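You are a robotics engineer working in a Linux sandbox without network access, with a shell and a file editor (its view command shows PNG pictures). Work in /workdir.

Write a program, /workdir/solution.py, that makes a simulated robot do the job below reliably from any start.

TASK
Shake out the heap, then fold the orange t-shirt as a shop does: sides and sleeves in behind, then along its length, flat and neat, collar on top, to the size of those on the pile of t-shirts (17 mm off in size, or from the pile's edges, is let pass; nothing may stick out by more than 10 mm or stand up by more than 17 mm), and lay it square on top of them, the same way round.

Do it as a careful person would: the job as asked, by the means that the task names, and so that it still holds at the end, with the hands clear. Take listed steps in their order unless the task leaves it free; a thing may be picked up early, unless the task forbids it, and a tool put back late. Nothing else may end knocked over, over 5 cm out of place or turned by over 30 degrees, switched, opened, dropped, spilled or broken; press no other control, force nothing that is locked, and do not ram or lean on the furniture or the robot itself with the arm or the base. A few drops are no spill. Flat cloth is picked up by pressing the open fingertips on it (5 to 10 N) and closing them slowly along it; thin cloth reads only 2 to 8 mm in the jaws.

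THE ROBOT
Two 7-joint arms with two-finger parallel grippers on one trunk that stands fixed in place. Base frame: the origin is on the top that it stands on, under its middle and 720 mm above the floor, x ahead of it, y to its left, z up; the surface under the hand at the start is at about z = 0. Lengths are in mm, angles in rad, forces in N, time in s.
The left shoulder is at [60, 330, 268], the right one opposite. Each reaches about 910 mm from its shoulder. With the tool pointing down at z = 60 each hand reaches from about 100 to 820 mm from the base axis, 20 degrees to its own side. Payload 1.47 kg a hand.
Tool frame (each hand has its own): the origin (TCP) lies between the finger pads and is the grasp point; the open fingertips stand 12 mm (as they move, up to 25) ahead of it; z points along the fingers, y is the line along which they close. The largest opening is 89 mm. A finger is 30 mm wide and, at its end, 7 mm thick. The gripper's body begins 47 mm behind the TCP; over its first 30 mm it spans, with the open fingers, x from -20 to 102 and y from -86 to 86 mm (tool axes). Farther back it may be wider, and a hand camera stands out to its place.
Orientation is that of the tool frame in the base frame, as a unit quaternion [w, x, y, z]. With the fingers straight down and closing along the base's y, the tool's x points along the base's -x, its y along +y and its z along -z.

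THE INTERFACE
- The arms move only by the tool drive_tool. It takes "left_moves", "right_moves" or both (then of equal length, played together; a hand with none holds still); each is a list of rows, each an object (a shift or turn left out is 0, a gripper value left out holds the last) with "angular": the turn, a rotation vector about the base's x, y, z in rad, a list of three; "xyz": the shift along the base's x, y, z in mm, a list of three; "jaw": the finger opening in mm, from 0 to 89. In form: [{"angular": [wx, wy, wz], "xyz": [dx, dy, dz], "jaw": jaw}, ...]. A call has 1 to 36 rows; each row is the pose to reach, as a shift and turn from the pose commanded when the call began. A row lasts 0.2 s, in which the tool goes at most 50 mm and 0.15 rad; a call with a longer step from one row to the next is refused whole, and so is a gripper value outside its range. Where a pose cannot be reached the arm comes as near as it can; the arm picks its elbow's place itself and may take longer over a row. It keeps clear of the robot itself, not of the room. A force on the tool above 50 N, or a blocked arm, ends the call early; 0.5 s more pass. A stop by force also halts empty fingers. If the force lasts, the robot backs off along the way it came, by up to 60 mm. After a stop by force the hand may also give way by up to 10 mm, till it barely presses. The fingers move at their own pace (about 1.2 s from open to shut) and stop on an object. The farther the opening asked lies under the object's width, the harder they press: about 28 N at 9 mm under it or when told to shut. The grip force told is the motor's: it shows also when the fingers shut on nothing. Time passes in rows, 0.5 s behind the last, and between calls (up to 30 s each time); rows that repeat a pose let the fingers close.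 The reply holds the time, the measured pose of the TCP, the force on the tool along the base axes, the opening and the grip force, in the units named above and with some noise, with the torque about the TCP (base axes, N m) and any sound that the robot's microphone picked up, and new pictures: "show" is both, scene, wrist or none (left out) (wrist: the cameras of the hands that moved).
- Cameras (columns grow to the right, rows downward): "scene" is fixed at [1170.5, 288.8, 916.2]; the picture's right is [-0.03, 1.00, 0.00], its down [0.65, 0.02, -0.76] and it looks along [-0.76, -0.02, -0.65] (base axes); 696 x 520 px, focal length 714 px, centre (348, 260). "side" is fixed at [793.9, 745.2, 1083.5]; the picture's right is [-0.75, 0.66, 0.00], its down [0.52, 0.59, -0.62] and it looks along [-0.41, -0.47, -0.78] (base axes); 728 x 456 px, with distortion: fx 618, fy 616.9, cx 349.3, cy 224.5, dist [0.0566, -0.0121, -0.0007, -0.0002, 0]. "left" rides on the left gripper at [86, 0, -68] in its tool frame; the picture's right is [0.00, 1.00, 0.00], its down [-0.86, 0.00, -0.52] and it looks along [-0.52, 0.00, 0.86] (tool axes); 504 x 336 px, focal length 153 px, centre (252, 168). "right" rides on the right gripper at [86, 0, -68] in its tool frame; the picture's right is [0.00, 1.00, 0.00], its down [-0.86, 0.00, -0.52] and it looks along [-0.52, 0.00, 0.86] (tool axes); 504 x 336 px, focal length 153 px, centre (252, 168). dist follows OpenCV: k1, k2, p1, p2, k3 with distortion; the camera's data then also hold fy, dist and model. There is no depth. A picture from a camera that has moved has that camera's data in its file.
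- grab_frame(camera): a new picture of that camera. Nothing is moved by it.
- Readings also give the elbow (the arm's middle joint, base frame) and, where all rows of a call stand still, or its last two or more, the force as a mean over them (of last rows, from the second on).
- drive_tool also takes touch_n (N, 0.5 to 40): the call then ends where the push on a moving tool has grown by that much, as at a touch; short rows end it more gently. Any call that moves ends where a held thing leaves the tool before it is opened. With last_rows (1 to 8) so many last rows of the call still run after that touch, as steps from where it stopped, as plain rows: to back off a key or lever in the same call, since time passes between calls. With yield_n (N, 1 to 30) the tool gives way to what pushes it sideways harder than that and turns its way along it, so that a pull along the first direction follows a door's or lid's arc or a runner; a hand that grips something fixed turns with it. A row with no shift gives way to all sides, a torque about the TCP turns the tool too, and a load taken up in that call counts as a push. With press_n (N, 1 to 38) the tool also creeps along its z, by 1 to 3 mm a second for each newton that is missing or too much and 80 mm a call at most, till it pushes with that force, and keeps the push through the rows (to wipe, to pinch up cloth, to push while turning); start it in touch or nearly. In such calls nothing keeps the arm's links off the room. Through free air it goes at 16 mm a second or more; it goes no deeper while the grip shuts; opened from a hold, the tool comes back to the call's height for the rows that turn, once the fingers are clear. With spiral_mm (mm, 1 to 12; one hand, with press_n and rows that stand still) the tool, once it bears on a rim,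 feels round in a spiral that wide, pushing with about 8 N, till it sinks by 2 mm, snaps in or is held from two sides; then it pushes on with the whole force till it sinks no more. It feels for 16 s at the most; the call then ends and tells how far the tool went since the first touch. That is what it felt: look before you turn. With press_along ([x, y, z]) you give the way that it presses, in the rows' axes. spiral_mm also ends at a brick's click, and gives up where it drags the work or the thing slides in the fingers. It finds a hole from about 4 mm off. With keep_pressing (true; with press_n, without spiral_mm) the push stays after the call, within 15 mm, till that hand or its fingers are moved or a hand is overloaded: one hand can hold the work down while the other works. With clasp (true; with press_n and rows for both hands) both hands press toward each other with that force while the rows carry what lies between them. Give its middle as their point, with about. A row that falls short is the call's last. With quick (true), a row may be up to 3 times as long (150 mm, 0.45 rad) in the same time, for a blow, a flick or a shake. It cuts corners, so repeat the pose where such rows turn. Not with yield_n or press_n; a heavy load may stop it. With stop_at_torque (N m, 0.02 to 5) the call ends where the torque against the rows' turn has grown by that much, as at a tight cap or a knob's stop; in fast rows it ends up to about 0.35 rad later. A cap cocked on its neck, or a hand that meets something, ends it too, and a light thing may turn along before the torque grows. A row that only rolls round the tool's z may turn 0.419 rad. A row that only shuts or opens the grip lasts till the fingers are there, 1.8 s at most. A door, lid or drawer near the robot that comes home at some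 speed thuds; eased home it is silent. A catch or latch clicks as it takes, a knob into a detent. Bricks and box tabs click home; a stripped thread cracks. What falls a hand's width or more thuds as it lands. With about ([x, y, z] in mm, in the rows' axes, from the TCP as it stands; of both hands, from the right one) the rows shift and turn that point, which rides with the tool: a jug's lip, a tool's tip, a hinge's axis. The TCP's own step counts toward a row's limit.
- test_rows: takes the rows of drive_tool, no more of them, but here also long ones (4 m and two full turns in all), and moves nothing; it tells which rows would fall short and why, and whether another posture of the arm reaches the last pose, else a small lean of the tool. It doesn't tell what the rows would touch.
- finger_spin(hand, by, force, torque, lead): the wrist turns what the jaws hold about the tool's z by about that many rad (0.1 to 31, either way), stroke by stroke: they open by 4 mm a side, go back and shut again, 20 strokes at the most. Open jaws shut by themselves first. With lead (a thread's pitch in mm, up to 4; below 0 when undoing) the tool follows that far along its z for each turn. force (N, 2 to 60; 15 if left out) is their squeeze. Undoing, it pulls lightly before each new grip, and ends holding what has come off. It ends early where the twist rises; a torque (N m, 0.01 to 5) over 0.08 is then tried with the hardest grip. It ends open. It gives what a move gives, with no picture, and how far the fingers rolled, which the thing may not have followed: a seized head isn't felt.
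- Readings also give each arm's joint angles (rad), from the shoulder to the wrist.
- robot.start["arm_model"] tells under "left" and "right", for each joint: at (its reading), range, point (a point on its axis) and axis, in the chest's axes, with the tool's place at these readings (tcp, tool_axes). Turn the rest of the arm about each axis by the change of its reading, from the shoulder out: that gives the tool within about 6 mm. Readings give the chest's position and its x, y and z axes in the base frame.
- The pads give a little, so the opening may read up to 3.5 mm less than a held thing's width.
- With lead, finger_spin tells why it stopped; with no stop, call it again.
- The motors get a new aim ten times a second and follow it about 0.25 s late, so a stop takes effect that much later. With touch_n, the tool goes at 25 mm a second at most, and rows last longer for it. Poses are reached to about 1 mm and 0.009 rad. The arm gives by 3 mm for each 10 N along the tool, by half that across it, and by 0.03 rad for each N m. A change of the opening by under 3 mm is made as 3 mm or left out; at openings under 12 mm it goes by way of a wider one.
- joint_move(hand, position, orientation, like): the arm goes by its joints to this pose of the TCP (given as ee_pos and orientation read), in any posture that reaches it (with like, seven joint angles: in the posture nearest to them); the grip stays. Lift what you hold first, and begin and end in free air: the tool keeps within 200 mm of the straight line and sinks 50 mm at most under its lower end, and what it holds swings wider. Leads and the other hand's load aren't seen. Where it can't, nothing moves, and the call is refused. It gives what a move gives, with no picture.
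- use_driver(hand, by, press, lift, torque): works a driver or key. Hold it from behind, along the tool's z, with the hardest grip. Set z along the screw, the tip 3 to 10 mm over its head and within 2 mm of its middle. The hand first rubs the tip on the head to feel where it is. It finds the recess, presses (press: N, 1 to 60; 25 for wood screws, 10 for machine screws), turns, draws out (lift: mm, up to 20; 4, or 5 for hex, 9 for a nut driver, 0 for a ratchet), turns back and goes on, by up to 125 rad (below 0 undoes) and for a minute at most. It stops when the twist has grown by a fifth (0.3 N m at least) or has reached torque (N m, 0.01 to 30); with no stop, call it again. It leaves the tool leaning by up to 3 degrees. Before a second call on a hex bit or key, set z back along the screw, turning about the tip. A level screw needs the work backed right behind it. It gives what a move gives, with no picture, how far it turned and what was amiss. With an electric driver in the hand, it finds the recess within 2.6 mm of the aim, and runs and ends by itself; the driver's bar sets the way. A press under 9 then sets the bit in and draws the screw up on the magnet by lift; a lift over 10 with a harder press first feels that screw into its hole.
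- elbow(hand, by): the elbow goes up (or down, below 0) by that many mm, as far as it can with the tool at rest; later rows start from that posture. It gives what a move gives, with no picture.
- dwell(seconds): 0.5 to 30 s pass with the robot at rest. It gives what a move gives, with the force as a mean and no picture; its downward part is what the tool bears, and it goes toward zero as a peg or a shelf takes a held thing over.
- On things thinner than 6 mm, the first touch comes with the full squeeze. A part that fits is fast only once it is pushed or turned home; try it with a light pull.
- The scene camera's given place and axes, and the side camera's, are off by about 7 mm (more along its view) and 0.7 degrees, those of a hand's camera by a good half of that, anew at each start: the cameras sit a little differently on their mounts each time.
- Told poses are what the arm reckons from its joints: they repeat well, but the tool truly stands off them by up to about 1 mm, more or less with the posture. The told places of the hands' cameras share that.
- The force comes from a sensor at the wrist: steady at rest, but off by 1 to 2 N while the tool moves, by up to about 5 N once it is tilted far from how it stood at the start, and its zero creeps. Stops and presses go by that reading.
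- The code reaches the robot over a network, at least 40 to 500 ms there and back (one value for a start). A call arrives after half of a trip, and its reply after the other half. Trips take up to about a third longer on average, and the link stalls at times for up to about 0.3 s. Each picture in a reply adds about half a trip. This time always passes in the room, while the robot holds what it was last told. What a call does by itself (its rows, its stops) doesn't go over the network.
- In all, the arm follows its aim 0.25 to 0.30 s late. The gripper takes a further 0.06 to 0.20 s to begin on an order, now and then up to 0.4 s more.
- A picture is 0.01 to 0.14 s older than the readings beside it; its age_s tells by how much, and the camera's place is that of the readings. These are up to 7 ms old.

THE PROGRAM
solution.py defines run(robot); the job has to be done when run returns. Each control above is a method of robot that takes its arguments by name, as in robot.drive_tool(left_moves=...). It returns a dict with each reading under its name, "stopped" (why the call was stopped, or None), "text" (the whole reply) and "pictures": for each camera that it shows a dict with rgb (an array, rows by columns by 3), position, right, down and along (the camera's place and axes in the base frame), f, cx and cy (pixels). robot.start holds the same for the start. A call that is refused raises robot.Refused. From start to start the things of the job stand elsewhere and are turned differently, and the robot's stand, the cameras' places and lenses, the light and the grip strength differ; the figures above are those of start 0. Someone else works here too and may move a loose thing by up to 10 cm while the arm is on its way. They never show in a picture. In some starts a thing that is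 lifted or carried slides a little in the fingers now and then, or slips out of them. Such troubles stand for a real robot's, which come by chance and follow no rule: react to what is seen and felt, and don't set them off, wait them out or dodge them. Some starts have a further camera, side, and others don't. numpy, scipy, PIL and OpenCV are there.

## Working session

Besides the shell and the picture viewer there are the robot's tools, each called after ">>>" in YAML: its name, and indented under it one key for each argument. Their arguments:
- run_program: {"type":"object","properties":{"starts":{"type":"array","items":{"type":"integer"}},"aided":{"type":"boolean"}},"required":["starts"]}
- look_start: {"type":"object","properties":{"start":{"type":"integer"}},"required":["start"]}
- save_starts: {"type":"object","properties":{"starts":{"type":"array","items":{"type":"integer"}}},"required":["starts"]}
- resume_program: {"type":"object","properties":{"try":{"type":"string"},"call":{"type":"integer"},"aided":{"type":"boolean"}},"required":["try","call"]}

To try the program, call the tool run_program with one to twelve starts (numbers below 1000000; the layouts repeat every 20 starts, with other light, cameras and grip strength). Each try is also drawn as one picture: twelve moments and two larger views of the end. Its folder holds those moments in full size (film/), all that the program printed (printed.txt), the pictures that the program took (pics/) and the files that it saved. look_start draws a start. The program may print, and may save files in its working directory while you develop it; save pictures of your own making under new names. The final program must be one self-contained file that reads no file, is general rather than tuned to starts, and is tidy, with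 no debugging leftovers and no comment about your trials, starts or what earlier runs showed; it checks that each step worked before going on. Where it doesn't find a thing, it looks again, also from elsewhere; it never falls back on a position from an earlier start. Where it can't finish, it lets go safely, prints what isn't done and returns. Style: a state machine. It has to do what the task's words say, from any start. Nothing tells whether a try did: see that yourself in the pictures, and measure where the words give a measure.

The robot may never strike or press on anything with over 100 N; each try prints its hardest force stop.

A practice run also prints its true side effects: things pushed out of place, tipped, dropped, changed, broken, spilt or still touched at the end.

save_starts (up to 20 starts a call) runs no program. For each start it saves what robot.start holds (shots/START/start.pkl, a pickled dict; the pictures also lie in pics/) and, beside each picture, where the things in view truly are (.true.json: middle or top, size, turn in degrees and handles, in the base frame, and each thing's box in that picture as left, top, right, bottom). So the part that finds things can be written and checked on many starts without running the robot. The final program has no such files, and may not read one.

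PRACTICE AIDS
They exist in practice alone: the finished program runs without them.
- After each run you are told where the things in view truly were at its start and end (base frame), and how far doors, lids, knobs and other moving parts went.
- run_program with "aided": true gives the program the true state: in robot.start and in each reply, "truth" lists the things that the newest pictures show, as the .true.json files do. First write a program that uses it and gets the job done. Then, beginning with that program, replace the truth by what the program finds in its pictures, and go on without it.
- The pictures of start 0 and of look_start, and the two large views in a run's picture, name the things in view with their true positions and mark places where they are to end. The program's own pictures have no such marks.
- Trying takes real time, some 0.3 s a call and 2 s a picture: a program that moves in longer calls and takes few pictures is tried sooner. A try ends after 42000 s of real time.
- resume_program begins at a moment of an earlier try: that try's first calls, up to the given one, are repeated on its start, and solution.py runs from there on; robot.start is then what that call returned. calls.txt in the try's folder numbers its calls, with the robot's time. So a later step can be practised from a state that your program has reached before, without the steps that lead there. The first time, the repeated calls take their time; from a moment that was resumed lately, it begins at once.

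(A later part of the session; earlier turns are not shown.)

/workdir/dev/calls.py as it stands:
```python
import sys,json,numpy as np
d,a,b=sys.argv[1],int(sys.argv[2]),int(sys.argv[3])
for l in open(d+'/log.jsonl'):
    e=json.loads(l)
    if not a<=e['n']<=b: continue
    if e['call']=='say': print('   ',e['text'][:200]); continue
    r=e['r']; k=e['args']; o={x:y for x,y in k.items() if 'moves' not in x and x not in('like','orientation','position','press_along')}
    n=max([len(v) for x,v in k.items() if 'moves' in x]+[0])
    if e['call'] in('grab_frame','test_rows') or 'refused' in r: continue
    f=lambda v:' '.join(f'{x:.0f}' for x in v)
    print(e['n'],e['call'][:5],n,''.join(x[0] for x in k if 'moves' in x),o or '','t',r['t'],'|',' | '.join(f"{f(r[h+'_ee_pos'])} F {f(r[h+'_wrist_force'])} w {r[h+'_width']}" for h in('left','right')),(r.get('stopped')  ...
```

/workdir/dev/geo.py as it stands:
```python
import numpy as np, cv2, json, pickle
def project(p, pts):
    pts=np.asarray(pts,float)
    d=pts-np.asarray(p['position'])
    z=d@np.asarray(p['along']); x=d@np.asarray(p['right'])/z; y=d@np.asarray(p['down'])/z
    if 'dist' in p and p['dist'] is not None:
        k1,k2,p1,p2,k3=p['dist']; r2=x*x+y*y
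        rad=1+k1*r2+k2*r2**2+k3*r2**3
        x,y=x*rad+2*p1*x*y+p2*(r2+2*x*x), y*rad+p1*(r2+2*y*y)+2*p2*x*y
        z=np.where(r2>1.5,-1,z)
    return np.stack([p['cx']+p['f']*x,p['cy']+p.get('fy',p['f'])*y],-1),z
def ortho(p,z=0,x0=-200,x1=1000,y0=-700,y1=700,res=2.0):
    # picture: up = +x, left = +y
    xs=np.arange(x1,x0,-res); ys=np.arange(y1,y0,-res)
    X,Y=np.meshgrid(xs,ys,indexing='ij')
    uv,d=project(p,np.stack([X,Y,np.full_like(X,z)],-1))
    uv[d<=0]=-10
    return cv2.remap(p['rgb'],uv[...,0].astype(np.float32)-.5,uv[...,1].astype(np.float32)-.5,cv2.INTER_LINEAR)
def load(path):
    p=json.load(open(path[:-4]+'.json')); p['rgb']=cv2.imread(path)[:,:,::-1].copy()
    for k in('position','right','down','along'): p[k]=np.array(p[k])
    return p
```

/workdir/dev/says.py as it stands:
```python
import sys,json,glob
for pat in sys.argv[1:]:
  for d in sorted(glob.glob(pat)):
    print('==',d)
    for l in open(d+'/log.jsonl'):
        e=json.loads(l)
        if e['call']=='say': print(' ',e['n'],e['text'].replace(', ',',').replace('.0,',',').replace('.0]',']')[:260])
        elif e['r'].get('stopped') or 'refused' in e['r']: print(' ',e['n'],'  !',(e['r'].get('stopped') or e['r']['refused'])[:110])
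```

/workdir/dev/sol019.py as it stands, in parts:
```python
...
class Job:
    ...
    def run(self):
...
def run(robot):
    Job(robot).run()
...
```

View /workdir/view/a.png

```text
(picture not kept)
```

```bash
cd /workdir && for s in 165 173 174; do python3 dev/says.py runs/019_start$s | grep -v "square_up\|fit_\|force on the tool changed" | cut -c1-200 | head -30; done
```

```text
== runs/019_start165
  0 STATE survey t 0.0 real 0
  21 STATE inspect t 41.8 real 157
  25 LOOK area 32720 print 0
  25 STATE shake_out t 49.3 real 181
  25 PLAN 7/3 lr q2 [-0.5  0.8]  from [[653,-13],[453,-18]] to [[8,120],[269,-170]] lean/pitch [[0,0.02,0.04,-0.13],[0,-0.02,-0.05,-0.17]]
  32 JAWS [4.4,6.8]
  39 RELEASE jaws [3.6,6.4]
  40 STATE inspect t 103.9 real 1954
  45 LOOK area 105676 print 1132
  45 STATE spread t 114.0 real 2123
  45 PLAN -14/5 lr q2 [-0.3  0.9] r:room -2@9.0 arms -14@9.0 from [[210,220],[399,12]] to [[140,209],[420,209]] lean/pitch [[0,0.06,0.28,0.42],[0,-0.03,-0.69,-0.15]]
  45 JAWS [88.4,88.8]
  45 SETBACK spread the hands have no room to take the shirt there
  45 STATE inspect t 114.0 real 3000
  48 LOOK area 104386 print 1300
  48 STATE spread t 147.7 real 3529
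  48 PLAN -8/14 lr q2 [-0.4  0.7] l:self -8@10.0 from [[211,221],[399,12]] to [[94,209],[376,209]] lean/pitch [[0,-0,0.36,0.42],[0,0.02,0.52,0.4]]
  55 JAWS [2.4,2.8]
  62 RELEASE jaws [2,2.8]
  63 STATE inspect t 214.9 real 5540
  69 LOOK area 131672 print 1732
  69 STATE spread t 230.2 real 5590
  69 PLAN 0/11 lr q2 [-0.4  1. ] arms 0@0.4 from [[363,212],[86,213]] to [[512,176],[483,-99]] lean/pitch [[0,0.09,-0.13,0.71],[0,-0.49,-0.42,0.07]]
  81 JAWS [36,35.6]
  81 SETBACK spread the fingertips find nothing to press on
  82 STATE inspect t 288.4 real 6106
  88 LOOK area 133909 print 1602
  88 STATE spread t 297.8 real 6132
  88 PLAN 3/16 lr q2 [-0.4  1. ] arms 3@0.4 from [[365,209],[88,212]] to [[512,176],[483,-99]] lean/pitch [[0,0.1,-0.11,0.71],[0,-0.49,-0.4,-0.04]]
== runs/019_start173
  0 STATE survey t 0.0 real 0
  20 STATE inspect t 32.1 real 127
  24 LOOK area 31507 print 0
  24 STATE shake_out t 38.9 real 150
  24 PLAN 29/-23 lr q2 [-0.6 -0. ]  from [[465,-191],[593,-339]] to [[566,297],[647,-85]] lean/pitch [[0,-0,0,-0],[0,-0.01,0,-0]]
  31 JAWS [6.5,4.4]
  38 RELEASE jaws [6.5,4.4]
  39 STATE inspect t 80.4 real 1497
  44 LOOK area 100609 print 1809
  44 STATE spread t 87.4 real 1531
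  44 PLAN 7/4 lr q2 [-0.4 -0.7]  from [[351,196],[431,-69]] to [[441,38],[166,67]] lean/pitch [[0,-0,-0.45,-0.04],[0,0,-0.5,0.01]]
  51 JAWS [3.6,3.2]
  58 RELEASE jaws [3.6,0]
  59 SETBACK spread the shirt slipped from the fingers
  60 STATE inspect t 156.7 real 3423
  65 TRUE z3 [[19,-172,11],[273,-172,41],[292,-189,13],[305,-193,1],[409,-132,6]] top 63.0 open 0.31
  65 LOOK area 45677 print 0
  65 STATE shake_out t 163.3 real 3453
  65 PLAN 21/-22 lr q2 [0.6 0.6]  from [[466,419],[451,50]] to [[228,427],[107,56]] lean/pitch [[0,0,0,0],[0,-0,0,-0]]
  72 JAWS [3.6,5.3]
  79 RELEASE jaws [3.6,5.3]
  80 STATE inspect t 203.8 real 4542
  85 LOOK area 62660 print 0
  85 STATE shake_out t 209.5 real 4566
  85 PLAN 7/-18 lr q2 [ 0.1 -0. ]  from [[350,354],[104,77]] to [[588,259],[467,-112]] lean/pitch [[0,-0.06,-0.02,-0],[0,-0.21,0,0]]
  93 JAWS [4.1,4.8]
  100 RELEASE jaws [3.6,4.4]
  101 STATE inspect t 250.6 real 5426
  106 LOOK area 89102 print 1634
== runs/019_start174
  0 STATE survey t 0.0 real 0
  20 STATE inspect t 39.2 real 133
  24 LOOK area 31480 print 0
  24 STATE shake_out t 45.8 real 153
  24 PLAN 12/15 lr q2 [-0. -0.]  from [[372,48],[548,-45]] to [[385,302],[675,41]] lean/pitch [[0,-0,0.28,-0.43],[0,-0,0,0]]
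  31 JAWS [6.4,4]
  38 RELEASE jaws [6.4,4]
  39 STATE inspect t 91.5 real 1542
  103 LOOK area 7938 print 0
  103 STATE shake_out t 210.7 real 1951
  103 PLAN -53/23 lr q2 [-0.1 -0.2] l:self -50@6.7 l:post -52@0.8 l:room -19@6.0 r:post -53@0.8 r:room -10@4.1 arms -53@0.0 from [[13,9],[-50,-14]] to [[3,265],[84,-117]] lean/pitch [[0.03,0.32,0.04,-
  103 JAWS [88.8,88.8]
  103 SETBACK shake_out the hands have no room to take the shirt there
  103 STATE inspect t 210.7 real 2031
  118 LOOK area 3706 print 0
  118 STATE shake_out t 273.1 real 2231
  118 PLAN -51/22 lr q2 [ 0.6 -1. ] l:self -51@6.7 l:post -30@3.0 l:room -14@6.0 r:joint -20@4.0 r:post -38@0.8 r:room -1@10.0 r:miss 1@0.0 arms -47@1.0 from [[-13,61],[19,28]] to [[3,265],[84,-117]] 
  118 JAWS [88.8,88.8]
  118 SETBACK shake_out the hands have no room to take the shirt there
  118 STATE inspect t 273.1 real 2304
  183 LOOK area 6336 print 0
  183 STATE shake_out t 435.9 real 2866
  183 PLAN -1964/11 lr q2 [-0. -0.] l:joint -160@7.0 l:self -72@6.4 l:table -74@7.0 l:room -60@6.9 r:joint -34@4.2 r:post -69@3.4 r:room -24@6.0 r:miss -1996@3.0 from [[-237,802],[-482,557]] to [[248,
  183 JAWS [88.8,88.8]
  183 SETBACK shake_out the hands have no room to take the shirt there
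  183 STATE inspect t 435.9 real 2893
  246 LOOK area 7416 print 0
  246 STATE shake_out t 587.5 real 3366
  246 PLAN -60/14 lr q2 [-0.2 -0.2] l:joint -6@3.1 l:self -59@6.8 l:post -60@3.0 l:room -16@6.0 r:post -58@1.0 r:room -4@4.1 arms -33@1.0 from [[14,7],[-46,-12]] to [[3,265],[84,-117]] lean/pitch [[0.
```

```bash
cd /workdir && COLS=5 python3 dev/strip.py view/a.png 720 2.6 :7 runs/019_start173 && python3 - <<'E'
import cv2,numpy as np,subprocess,glob
a=cv2.imread('view/a.png')
subprocess.run('COLS=5 python3 dev/strip.py view/b.png 720 2.6 :5 runs/019_start165',shell=True); b=cv2.imread('view/b.png')
F=sorted(glob.glob('runs/019_start174/pics/*_scene.png'))[:1]+sorted(glob.glob('runs/019_start174/film/*'))[:3]
print(F); w=a.shape[1]//4; c=np.hstack([cv2.resize(cv2.imread(f),(w,260)) for f in F]); c=cv2.resize(c,(a.shape[1],260))
cv2.imwrite('view/a.png',np.vstack([a,b,c]))
E
python3 dev/calls.py runs/019_start165 74 82 | cut -c1-200; python3 dev/calls.py runs/019_start173 51 59 | cut -c1-220;  python3 dev/calls.py runs/019_start174 31 40 | cut -c1-200
```

```text
['runs/019_start174/pics/000_scene.png', 'runs/019_start174/film/00_0s.png', 'runs/019_start174/film/01_39s.png', 'runs/019_start174/film/02_89s.png']
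76 drive 9 lr  t 279.7 | 360 228 74 F 0 -0 -0 w 36.0 | 95 224 100 F -0 -1 -0 w 35.6 
77 drive 3 lr {'press_n': 7.0} t 281.1 | 361 228 66 F 0 -0 0 w 36.0 | 96 223 91 F -0 -1 -0 w 35.6 
78 drive 3 lr {'press_n': 7.0} t 282.5 | 361 227 57 F 0 -0 -0 w 36.0 | 96 224 82 F -0 -0 -0 w 35.6 
79 drive 3 lr {'press_n': 7.0} t 283.9 | 360 228 48 F 0 -0 -0 w 36.0 | 96 224 73 F -0 -0 0 w 35.6 
80 drive 3 lr {'press_n': 7.0} t 285.3 | 360 228 39 F -0 0 -0 w 36.0 | 96 224 64 F 0 -0 -0 w 35.6 
81 drive 3 lr {'press_n': 7.0} t 286.7 | 360 228 30 F -0 -0 0 w 36.0 | 96 223 54 F -0 -1 0 w 35.6 
    JAWS [36.0, 35.6]
    SETBACK spread the fingertips find nothing to press on
82 drive 4 lr  t 288.4 | 360 228 186 F 0 -0 -0 w 36.0 | 96 223 190 F 0 0 -1 w 35.6 
    STATE inspect t 288.4 real 6106
51 drive 10 lr {'touch_n': 22} t 132.1 | 349 196 46 F 0 -0 -0 w 3.6 | 429 -70 45 F 0 -0 -0 w 3.2 
    JAWS [3.6, 3.2]
54 drive 17 lr  t 136.4 | 495 316 534 F -1 -1 -1 w 3.2 | 325 104 536 F -0 -0 -1 w 3.2 
55 drive 16 lr {'touch_n': 3} t 138.4 | 510 334 535 F -0 -0 -1 w 3.2 | 311 88 535 F 0 -0 -0 w 0.0 stopped in row 7 (right hand): the force on the tool changed by as muc
56 drive 1 lr  t 139.5 | 507 330 534 F -0 -0 -1 w 3.2 | 314 91 535 F 0 -0 -1 w 0.0 
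57 drive 4 lr {'quick': True} t 142.1 | 507 330 534 F -0 -1 -1 w 3.2 | 314 91 534 F 0 -0 -1 w 0.0 
58 drive 35 lr  t 151.5 | 454 26 26 F 1 -0 2 w 3.6 | 151 56 26 F 0 -0 -2 w 0.0 
    RELEASE jaws [3.6, 0.0]
59 drive 12 lr  t 155.7 | 453 13 163 F 0 -1 -0 w 27.5 | 150 44 163 F -0 -0 -1 w 28.1 
    SETBACK spread the shirt slipped from the fingers
31 drive 10 lr {'touch_n': 22} t 72.4 | 371 48 48 F -0 -0 -0 w 6.4 | 547 -46 44 F 0 0 -0 w 4.0 
    JAWS [6.4, 4.0]
34 drive 12 lr  t 76.8 | 267 97 545 F 0 -0 -1 w 6.4 | 503 -66 549 F 0 0 -1 w 4.0 
35 drive 13 lr {'touch_n': 3} t 80.1 | 226 125 545 F 2 -2 -1 w 6.4 | 542 -93 550 F -2 2 -1 w 4.0 stopped in row 12 (left hand): the force on the tool changed by as muc
36 drive 1 lr  t 81.2 | 230 122 545 F 1 -1 -0 w 6.4 | 539 -92 549 F -2 0 -0 w 4.0 
37 drive 6 lr {'quick': True} t 83.7 | 230 121 546 F 2 -1 -1 w 6.4 | 540 -91 550 F -1 1 -0 w 4.0 
38 drive 19 lr  t 88.5 | 392 286 90 F 1 -2 -0 w 6.4 | 667 44 84 F -2 1 -1 w 4.0 
    RELEASE jaws [6.4, 4.0]
39 drive 9 lr  t 91.5 | 392 287 168 F -0 0 -0 w 36.4 | 669 42 162 F 0 -0 -1 w 36.0 
    STATE inspect t 91.5 real 1542
40 joint 0  {'hand': 'left'} t 93.7 | 336 154 392 F -0 0 -0 w 36.4 | 669 42 162 F 0 0 -0 w 36.0 
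```

View /workdir/view/a.png

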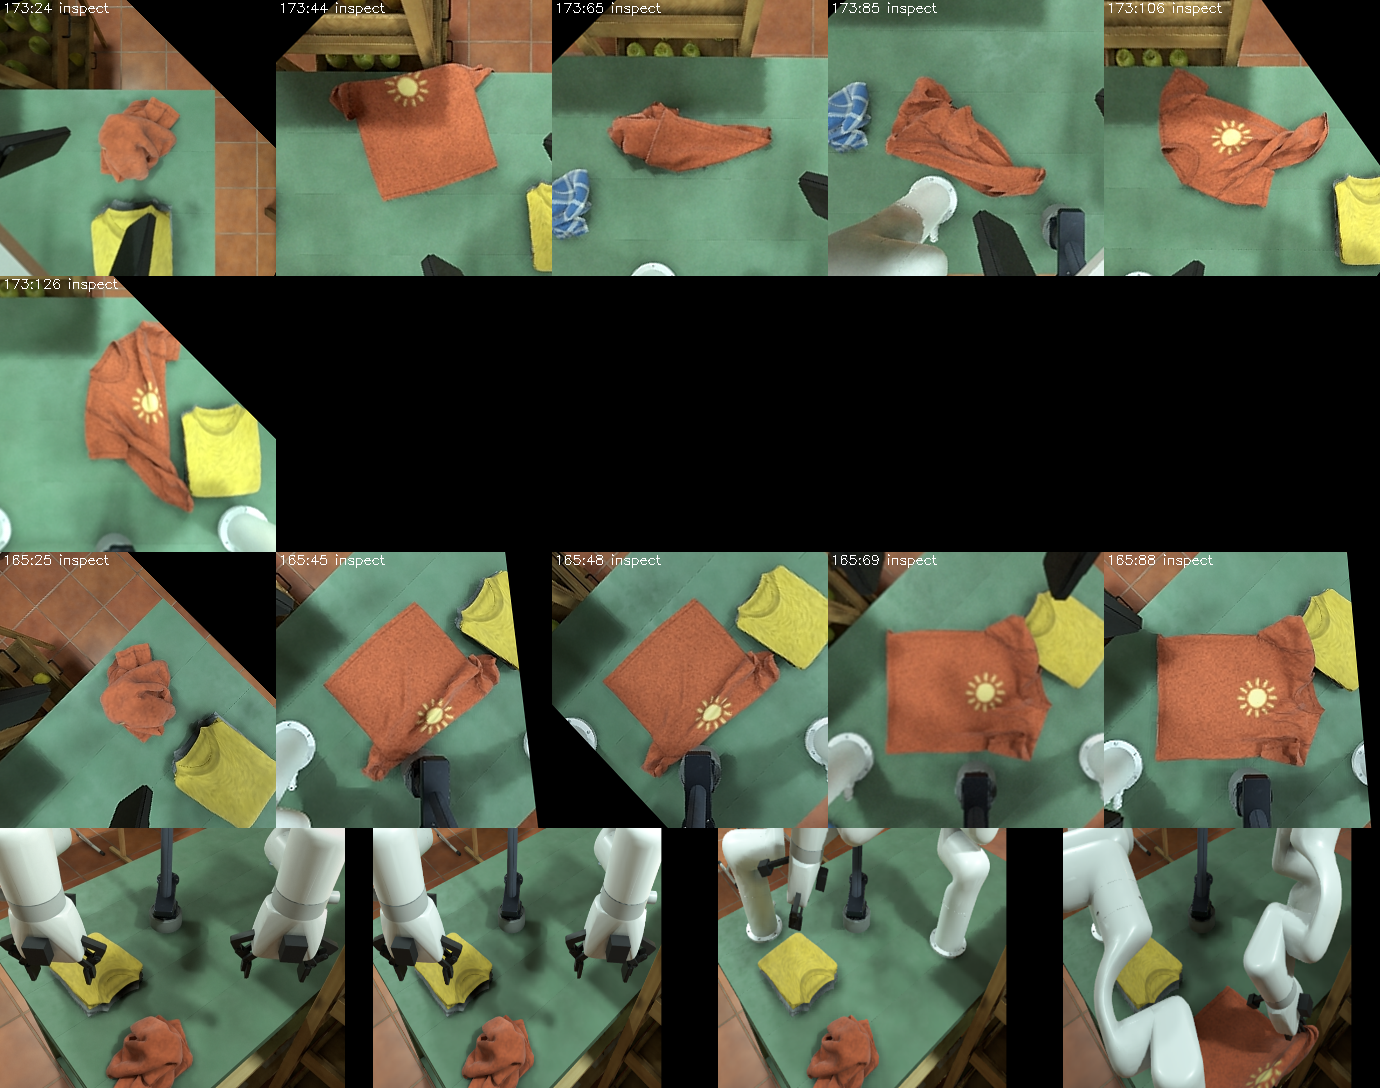

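```bash
cd /workdir; wc -l src/*; cat src/a_head.py src/b_arm.py
```

```text
   101 src/a_head.py
   144 src/b_arm.py
   333 src/c_plan.py
   355 src/d_see.py
   186 src/e_move.py
   167 src/f_shape.py
   290 src/g_paths.py
   317 src/h_job.py
  1893 total
"""Shakes out the orange t-shirt, folds it as a shop does and lays it on the pile.

Lengths are in mm, angles in rad, forces in N, all in the robot's base frame.
"""
import itertools
from contextlib import suppress
from dataclasses import dataclass, replace

import cv2
import numpy as np
from scipy import ndimage
from scipy.optimize import least_squares
from scipy.spatial.transform import Rotation

HANDS = ("left", "right")
UP = np.array([0.0, 0.0, 1.0])


class Setback(Exception):
    """A step did not work out; the state machine looks again and carries on from what it sees."""


class Moved(Setback):
    """Something no longer lies where it was seen."""


class DeadEnd(Setback):
    """A step has been tried as often as makes sense."""


# ---------------------------------------------------------------- plane geometry

def unit(v):
    v = np.asarray(v, float)
    return v / np.maximum(np.linalg.norm(v, axis=-1, keepdims=True), 1e-9)


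def heading(v):
    v = np.asarray(v, float)
    return np.arctan2(v[..., 1], v[..., 0])


def direction(angle):
    return np.stack([np.cos(angle), np.sin(angle)], -1)


def left_of(v):
    v = np.asarray(v, float)
    return np.stack([-v[..., 1], v[..., 0]], -1)


def wrap(angle, period=2 * np.pi):
    return (angle + period / 2) % period - period / 2


def length(v):
    return np.linalg.norm(v, axis=-1)


def at_height(xy, z):
    xy = np.asarray(xy, float)[..., :2]
    return np.concatenate([xy, np.broadcast_to(z, xy.shape[:-1])[..., None]], -1)


@dataclass
class Frame:
    """A place on the table with a forward direction; local points are (ahead, to the left)."""
    origin: np.ndarray
    angle: float

    @property
    def ahead(self):
        return direction(self.angle)

    @property
    def left(self):
        return left_of(self.ahead)

    def world(self, local):
        local = np.asarray(local, float)
        return self.origin + local[..., :1] * self.ahead + local[..., 1:2] * self.left

    def local(self, points):
        offset = np.asarray(points, float)[..., :2] - self.origin
        return np.stack([offset @ self.ahead, offset @ self.left], -1)


@dataclass
class Box(Frame):
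    """A rectangle about its origin, up to a height."""
    size: np.ndarray = None
    top: float = 0.0

    def distance(self, points):
        """Signed distance in the plane from the outline, below 0 inside."""
        over = np.abs(self.local(points)) - self.size / 2
        return length(np.maximum(over, 0)) + np.minimum(over.max(-1), 0)

    def corners(self):
        return self.world(np.array([[1, 1], [1, -1], [-1, -1], [-1, 1]]) * self.size / 2)


# ---------------------------------------------------------------- the arms' shape and reach

# (link, from, to, radius) with all joints at zero; from the shoulder, y toward the robot's middle
LINK_CAPSULES = [
    (0, (0, 0, -225), (0, 0, -110), 72), (1, (0, 0, -60), (0, 0, -60), 62), (1, (0, -12, 0), (0, 30, 0), 62),
    (2, (0, 76, 0), (0, 70, 95), 60), (2, (0, 30, 130), (0, 0, 190), 60),
    (3, (10, 0, 245), (52, 0, 293), 45),
    (4, (52, -62, 293), (-15, -55, 365), 40), (4, (-25, -15, 410), (-25, 0, 460), 42),
    (5, (-25, -20, 500), (-25, -58, 545), 38), (5, (-25, -68, 590), (-25, -66, 635), 38),
    (6, (-25, 0, 635), (-60, 0, 630), 44), (6, (-101, 0, 622), (-101, 0, 735), 45)]
# (centre in the tool frame, radius), with the fingers half open
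HAND_BALLS = [((0, 22, -85), 42), ((0, -22, -85), 42), ((-26, 0, -92), 28), ((48, 0, -100), 26), ((81, 0, -76), 26),
              ((0, 46, -45), 24), ((0, -46, -45), 24), ((0, 16, 6), 17), ((0, -16, 6), 17)]
POST_BALLS = ([((0, 0, 15), 46)] + [((x, 0, 60), 38) for x in (18, -30, -85)]
              + [((-48, 0, z), 26) for z in range(100, 900, 40)])
# the back of a finger, at its tip and higher up: corners in the tool frame, with the jaws shut
FINGER_BACK = np.array([(x, y, z) for x in (-15, 15) for y, z in ((7, 25), (16, -15))], float)
JOINT_MM = 200.0     # what a radian of room at a joint's limit counts as, in mm of clearance


def rotation_vectors(matrices):
    return Rotation.from_matrix(matrices.reshape(-1, 3, 3)).as_rotvec().reshape(matrices.shape[:-1])


def rotation_matrices(vectors):
    return Rotation.from_rotvec(vectors.reshape(-1, 3)).as_matrix().reshape(vectors.shape + (3,))


def ball_gap(centres, radii, others, other_radii):
    """The smallest gap between two sets of balls; leading axes are broadcast."""
    a, b = centres.astype(np.float32), others.astype(np.float32)
    a = np.concatenate([-2 * a, np.einsum("...i,...i", a, a)[..., None] + 1, np.ones_like(a[..., :1])], -1)
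    b = np.concatenate([b, np.ones_like(b[..., :1]), np.einsum("...i,...i", b, b)[..., None]], -1)
    gaps = np.sqrt(a @ np.ascontiguousarray(np.swapaxes(b, -1, -2)))
    gaps -= (radii[:, None] + other_radii).astype(np.float32)
    return gaps.reshape(gaps.shape[:-2] + (-1,)).min(-1).astype(float)


class Arm:
    """Kinematics of one arm for many postures at once."""

    def __init__(self, start, hand):
        model, chest = start["arm_model"][hand], np.array(start["chest position"], float)
        axes = np.array(start["chest axes"], float)
        self.limits = np.array(model["range"], float)
        self._set(np.array(model["point"]) @ axes + chest, np.array(model["axis"]) @ axes,
                  np.array(model["tcp"]) @ axes + chest, (np.array(model["tool_axes"]) @ axes).T)
        turns, shifts = self._links(-np.array([model["at"]], float))
        self._set(*(part[0] for part in self._geometry(turns, shifts)))
        self.shoulder = self.points[0]
        inward = np.array([1, -np.sign(self.shoulder[1]), 1])
        balls = []
        for link, a, b, radius in LINK_CAPSULES:
            count = int(np.ceil(length(np.subtract(b, a)) / (1.3 * radius))) + 1
            balls += [(link, self.shoulder + p * inward, radius) for p in np.linspace(a, b, count)]
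        balls += [(7, self.tcp + self.tool @ centre, radius) for centre, radius in HAND_BALLS]
        self.ball_link, self.ball_centre, self.radii = (np.array(part) for part in zip(*balls))
        self.is_finger = np.arange(len(balls)) >= len(balls) - 2

    def _set(self, points, axes, tcp, tool):
        self.points, self.axes, self.tcp = points, unit(axes), tcp
        self.tool = Rotation.from_matrix(tool).as_matrix()
        self.cross = np.cross(np.eye(3)[None], self.axes[:, None])

    def _links(self, q):
        turns, shifts = np.empty((len(q), 8, 3, 3)), np.zeros((len(q), 8, 3))
        turns[:, 0] = np.eye(3)
        own = (np.eye(3) + np.sin(q)[..., None, None] * self.cross
               + (1 - np.cos(q))[..., None, None] * (self.cross @ self.cross))
        for i in range(7):
            turns[:, i + 1] = turns[:, i] @ own[:, i]
            shifts[:, i + 1] = shifts[:, i] + (turns[:, i] - turns[:, i + 1]) @ self.points[i]
        return turns, shifts

    def _geometry(self, turns, shifts):
        points = np.einsum("nkij,kj->nki", turns[:, :7], self.points) + shifts[:, :7]
        axes = np.einsum("nkij,kj->nki", turns[:, :7], self.axes)
        return points, axes, turns[:, 7] @ self.tcp + shifts[:, 7], turns[:, 7] @ self.tool

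    def pose(self, q):
        return self._geometry(*self._links(q))[2:]

    def balls(self, q):
        turns, shifts = self._links(q.reshape(-1, 7))
        centres = np.concatenate([self.ball_centre[self.ball_link == link] @ np.swapaxes(turns[:, link], 1, 2)
                                  + shifts[:, link, None] for link in range(8)], 1)
        return centres.reshape(q.shape[:-1] + centres.shape[1:])

    def step(self, q, position, turn, rounds=3):
        """The postures that the controller reaches from q, and by how many mm they miss."""
        for i in range(rounds + 1):
            points, axes, tcp, tool = self._geometry(*self._links(q))
            miss = turn @ np.swapaxes(tool, 1, 2)
            error = np.concatenate([(position - tcp) / 1000, np.stack(
                [miss[:, 2, 1] - miss[:, 1, 2], miss[:, 0, 2] - miss[:, 2, 0], miss[:, 1, 0] - miss[:, 0, 1]], 1) / 2], 1)
            if i == rounds:
                return q, 1000 * length(error[:, :3]) + 150 * length(error[:, 3:])
            jacobian = np.concatenate([np.cross(axes, tcp[:, None] - points) / 1000, axes], 2)
            gram = np.swapaxes(jacobian, 1, 2) @ jacobian + 1e-4 * np.eye(6)
            change = (jacobian @ np.linalg.solve(gram, error[..., None]))[..., 0]
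            q = q + change * np.minimum(1, 0.6 / np.maximum(np.abs(change).max(1, keepdims=True), 1e-9))

    def posture(self, position, turn):
        """Elbow-up postures with the arm in one upright plane, and by how many mm they miss."""
        upper, fore, hand = np.diff([self.points[1], self.points[3], self.points[5], self.tcp], axis=0)[:, ::2]
        wrist = position - turn[:, :, 2] * hand[1] - self.shoulder
        azimuth = heading(wrist)
        lean = np.arctan2((turn[:, :2, 2] * direction(azimuth)).sum(1), -turn[:, 2, 2])
        out, up = length(wrist[:, :2]) + hand[0] * np.cos(lean), wrist[:, 2] + hand[0] * np.sin(lean)
        a, b = length(upper), length(fore)
        bend = np.arccos(np.clip((out ** 2 + up ** 2 - a * a - b * b) / (2 * a * b), -0.95, 0.99))
        q = np.zeros((len(position), 7))
        q[:, 0] = azimuth * self.axes[0, 2]
        q[:, 1] = np.arctan2(out, up) - np.arctan2(b * np.sin(bend), a + b * np.cos(bend)) - np.arctan2(*upper)
        q[:, 3] = bend + np.arctan2(*upper) - np.arctan2(*fore)
        q[:, 5] = np.pi - lean - q[:, 1] - q[:, 3]
        roll = np.swapaxes(self.pose(q)[1], 1, 2) @ turn
        q[:, 6] = heading(roll[:, :2, 0]) * (self.axes[6] @ self.tool[:, 2])
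        return self.step(q, position, turn, 4)

    def follow(self, positions, turns, swing):
        """The postures along paths (paths by steps by ...), and by how many mm they miss.
        At their start the elbow is swung aside, by a roll of the upper arm."""
        reached = [self.posture(positions[:, 0], turns[:, 0])]
        for _ in range(3 * np.any(swing)):
            reached = [self.step(reached[0][0] + np.outer(swing, np.eye(7)[2]) / 3, positions[:, 0], turns[:, 0])]
        for i in range(1, positions.shape[1]):
            q, miss = self.step(reached[-1][0], positions[:, i], turns[:, i])
            far = miss > 0.3
            if far.any():
                q[far], miss[far] = self.step(q[far], positions[far, i], turns[far, i])
            reached.append((q, miss))
        return (np.stack(part, 1) for part in zip(*reached))

    def joint_room(self, q):
        """Room to the joints' limits and to the stretched elbow, in mm of clearance."""
        room = np.minimum(q - self.limits[:, 0], self.limits[:, 1] - q).min(-1)
        return JOINT_MM * np.minimum(room, q[..., 3] - 0.6)

    def self_gap(self, balls):
        near, far = self.ball_link <= 2, self.ball_link >= 6
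        return ball_gap(balls[..., near, :], self.radii[near], balls[..., far, :], self.radii[far])
```

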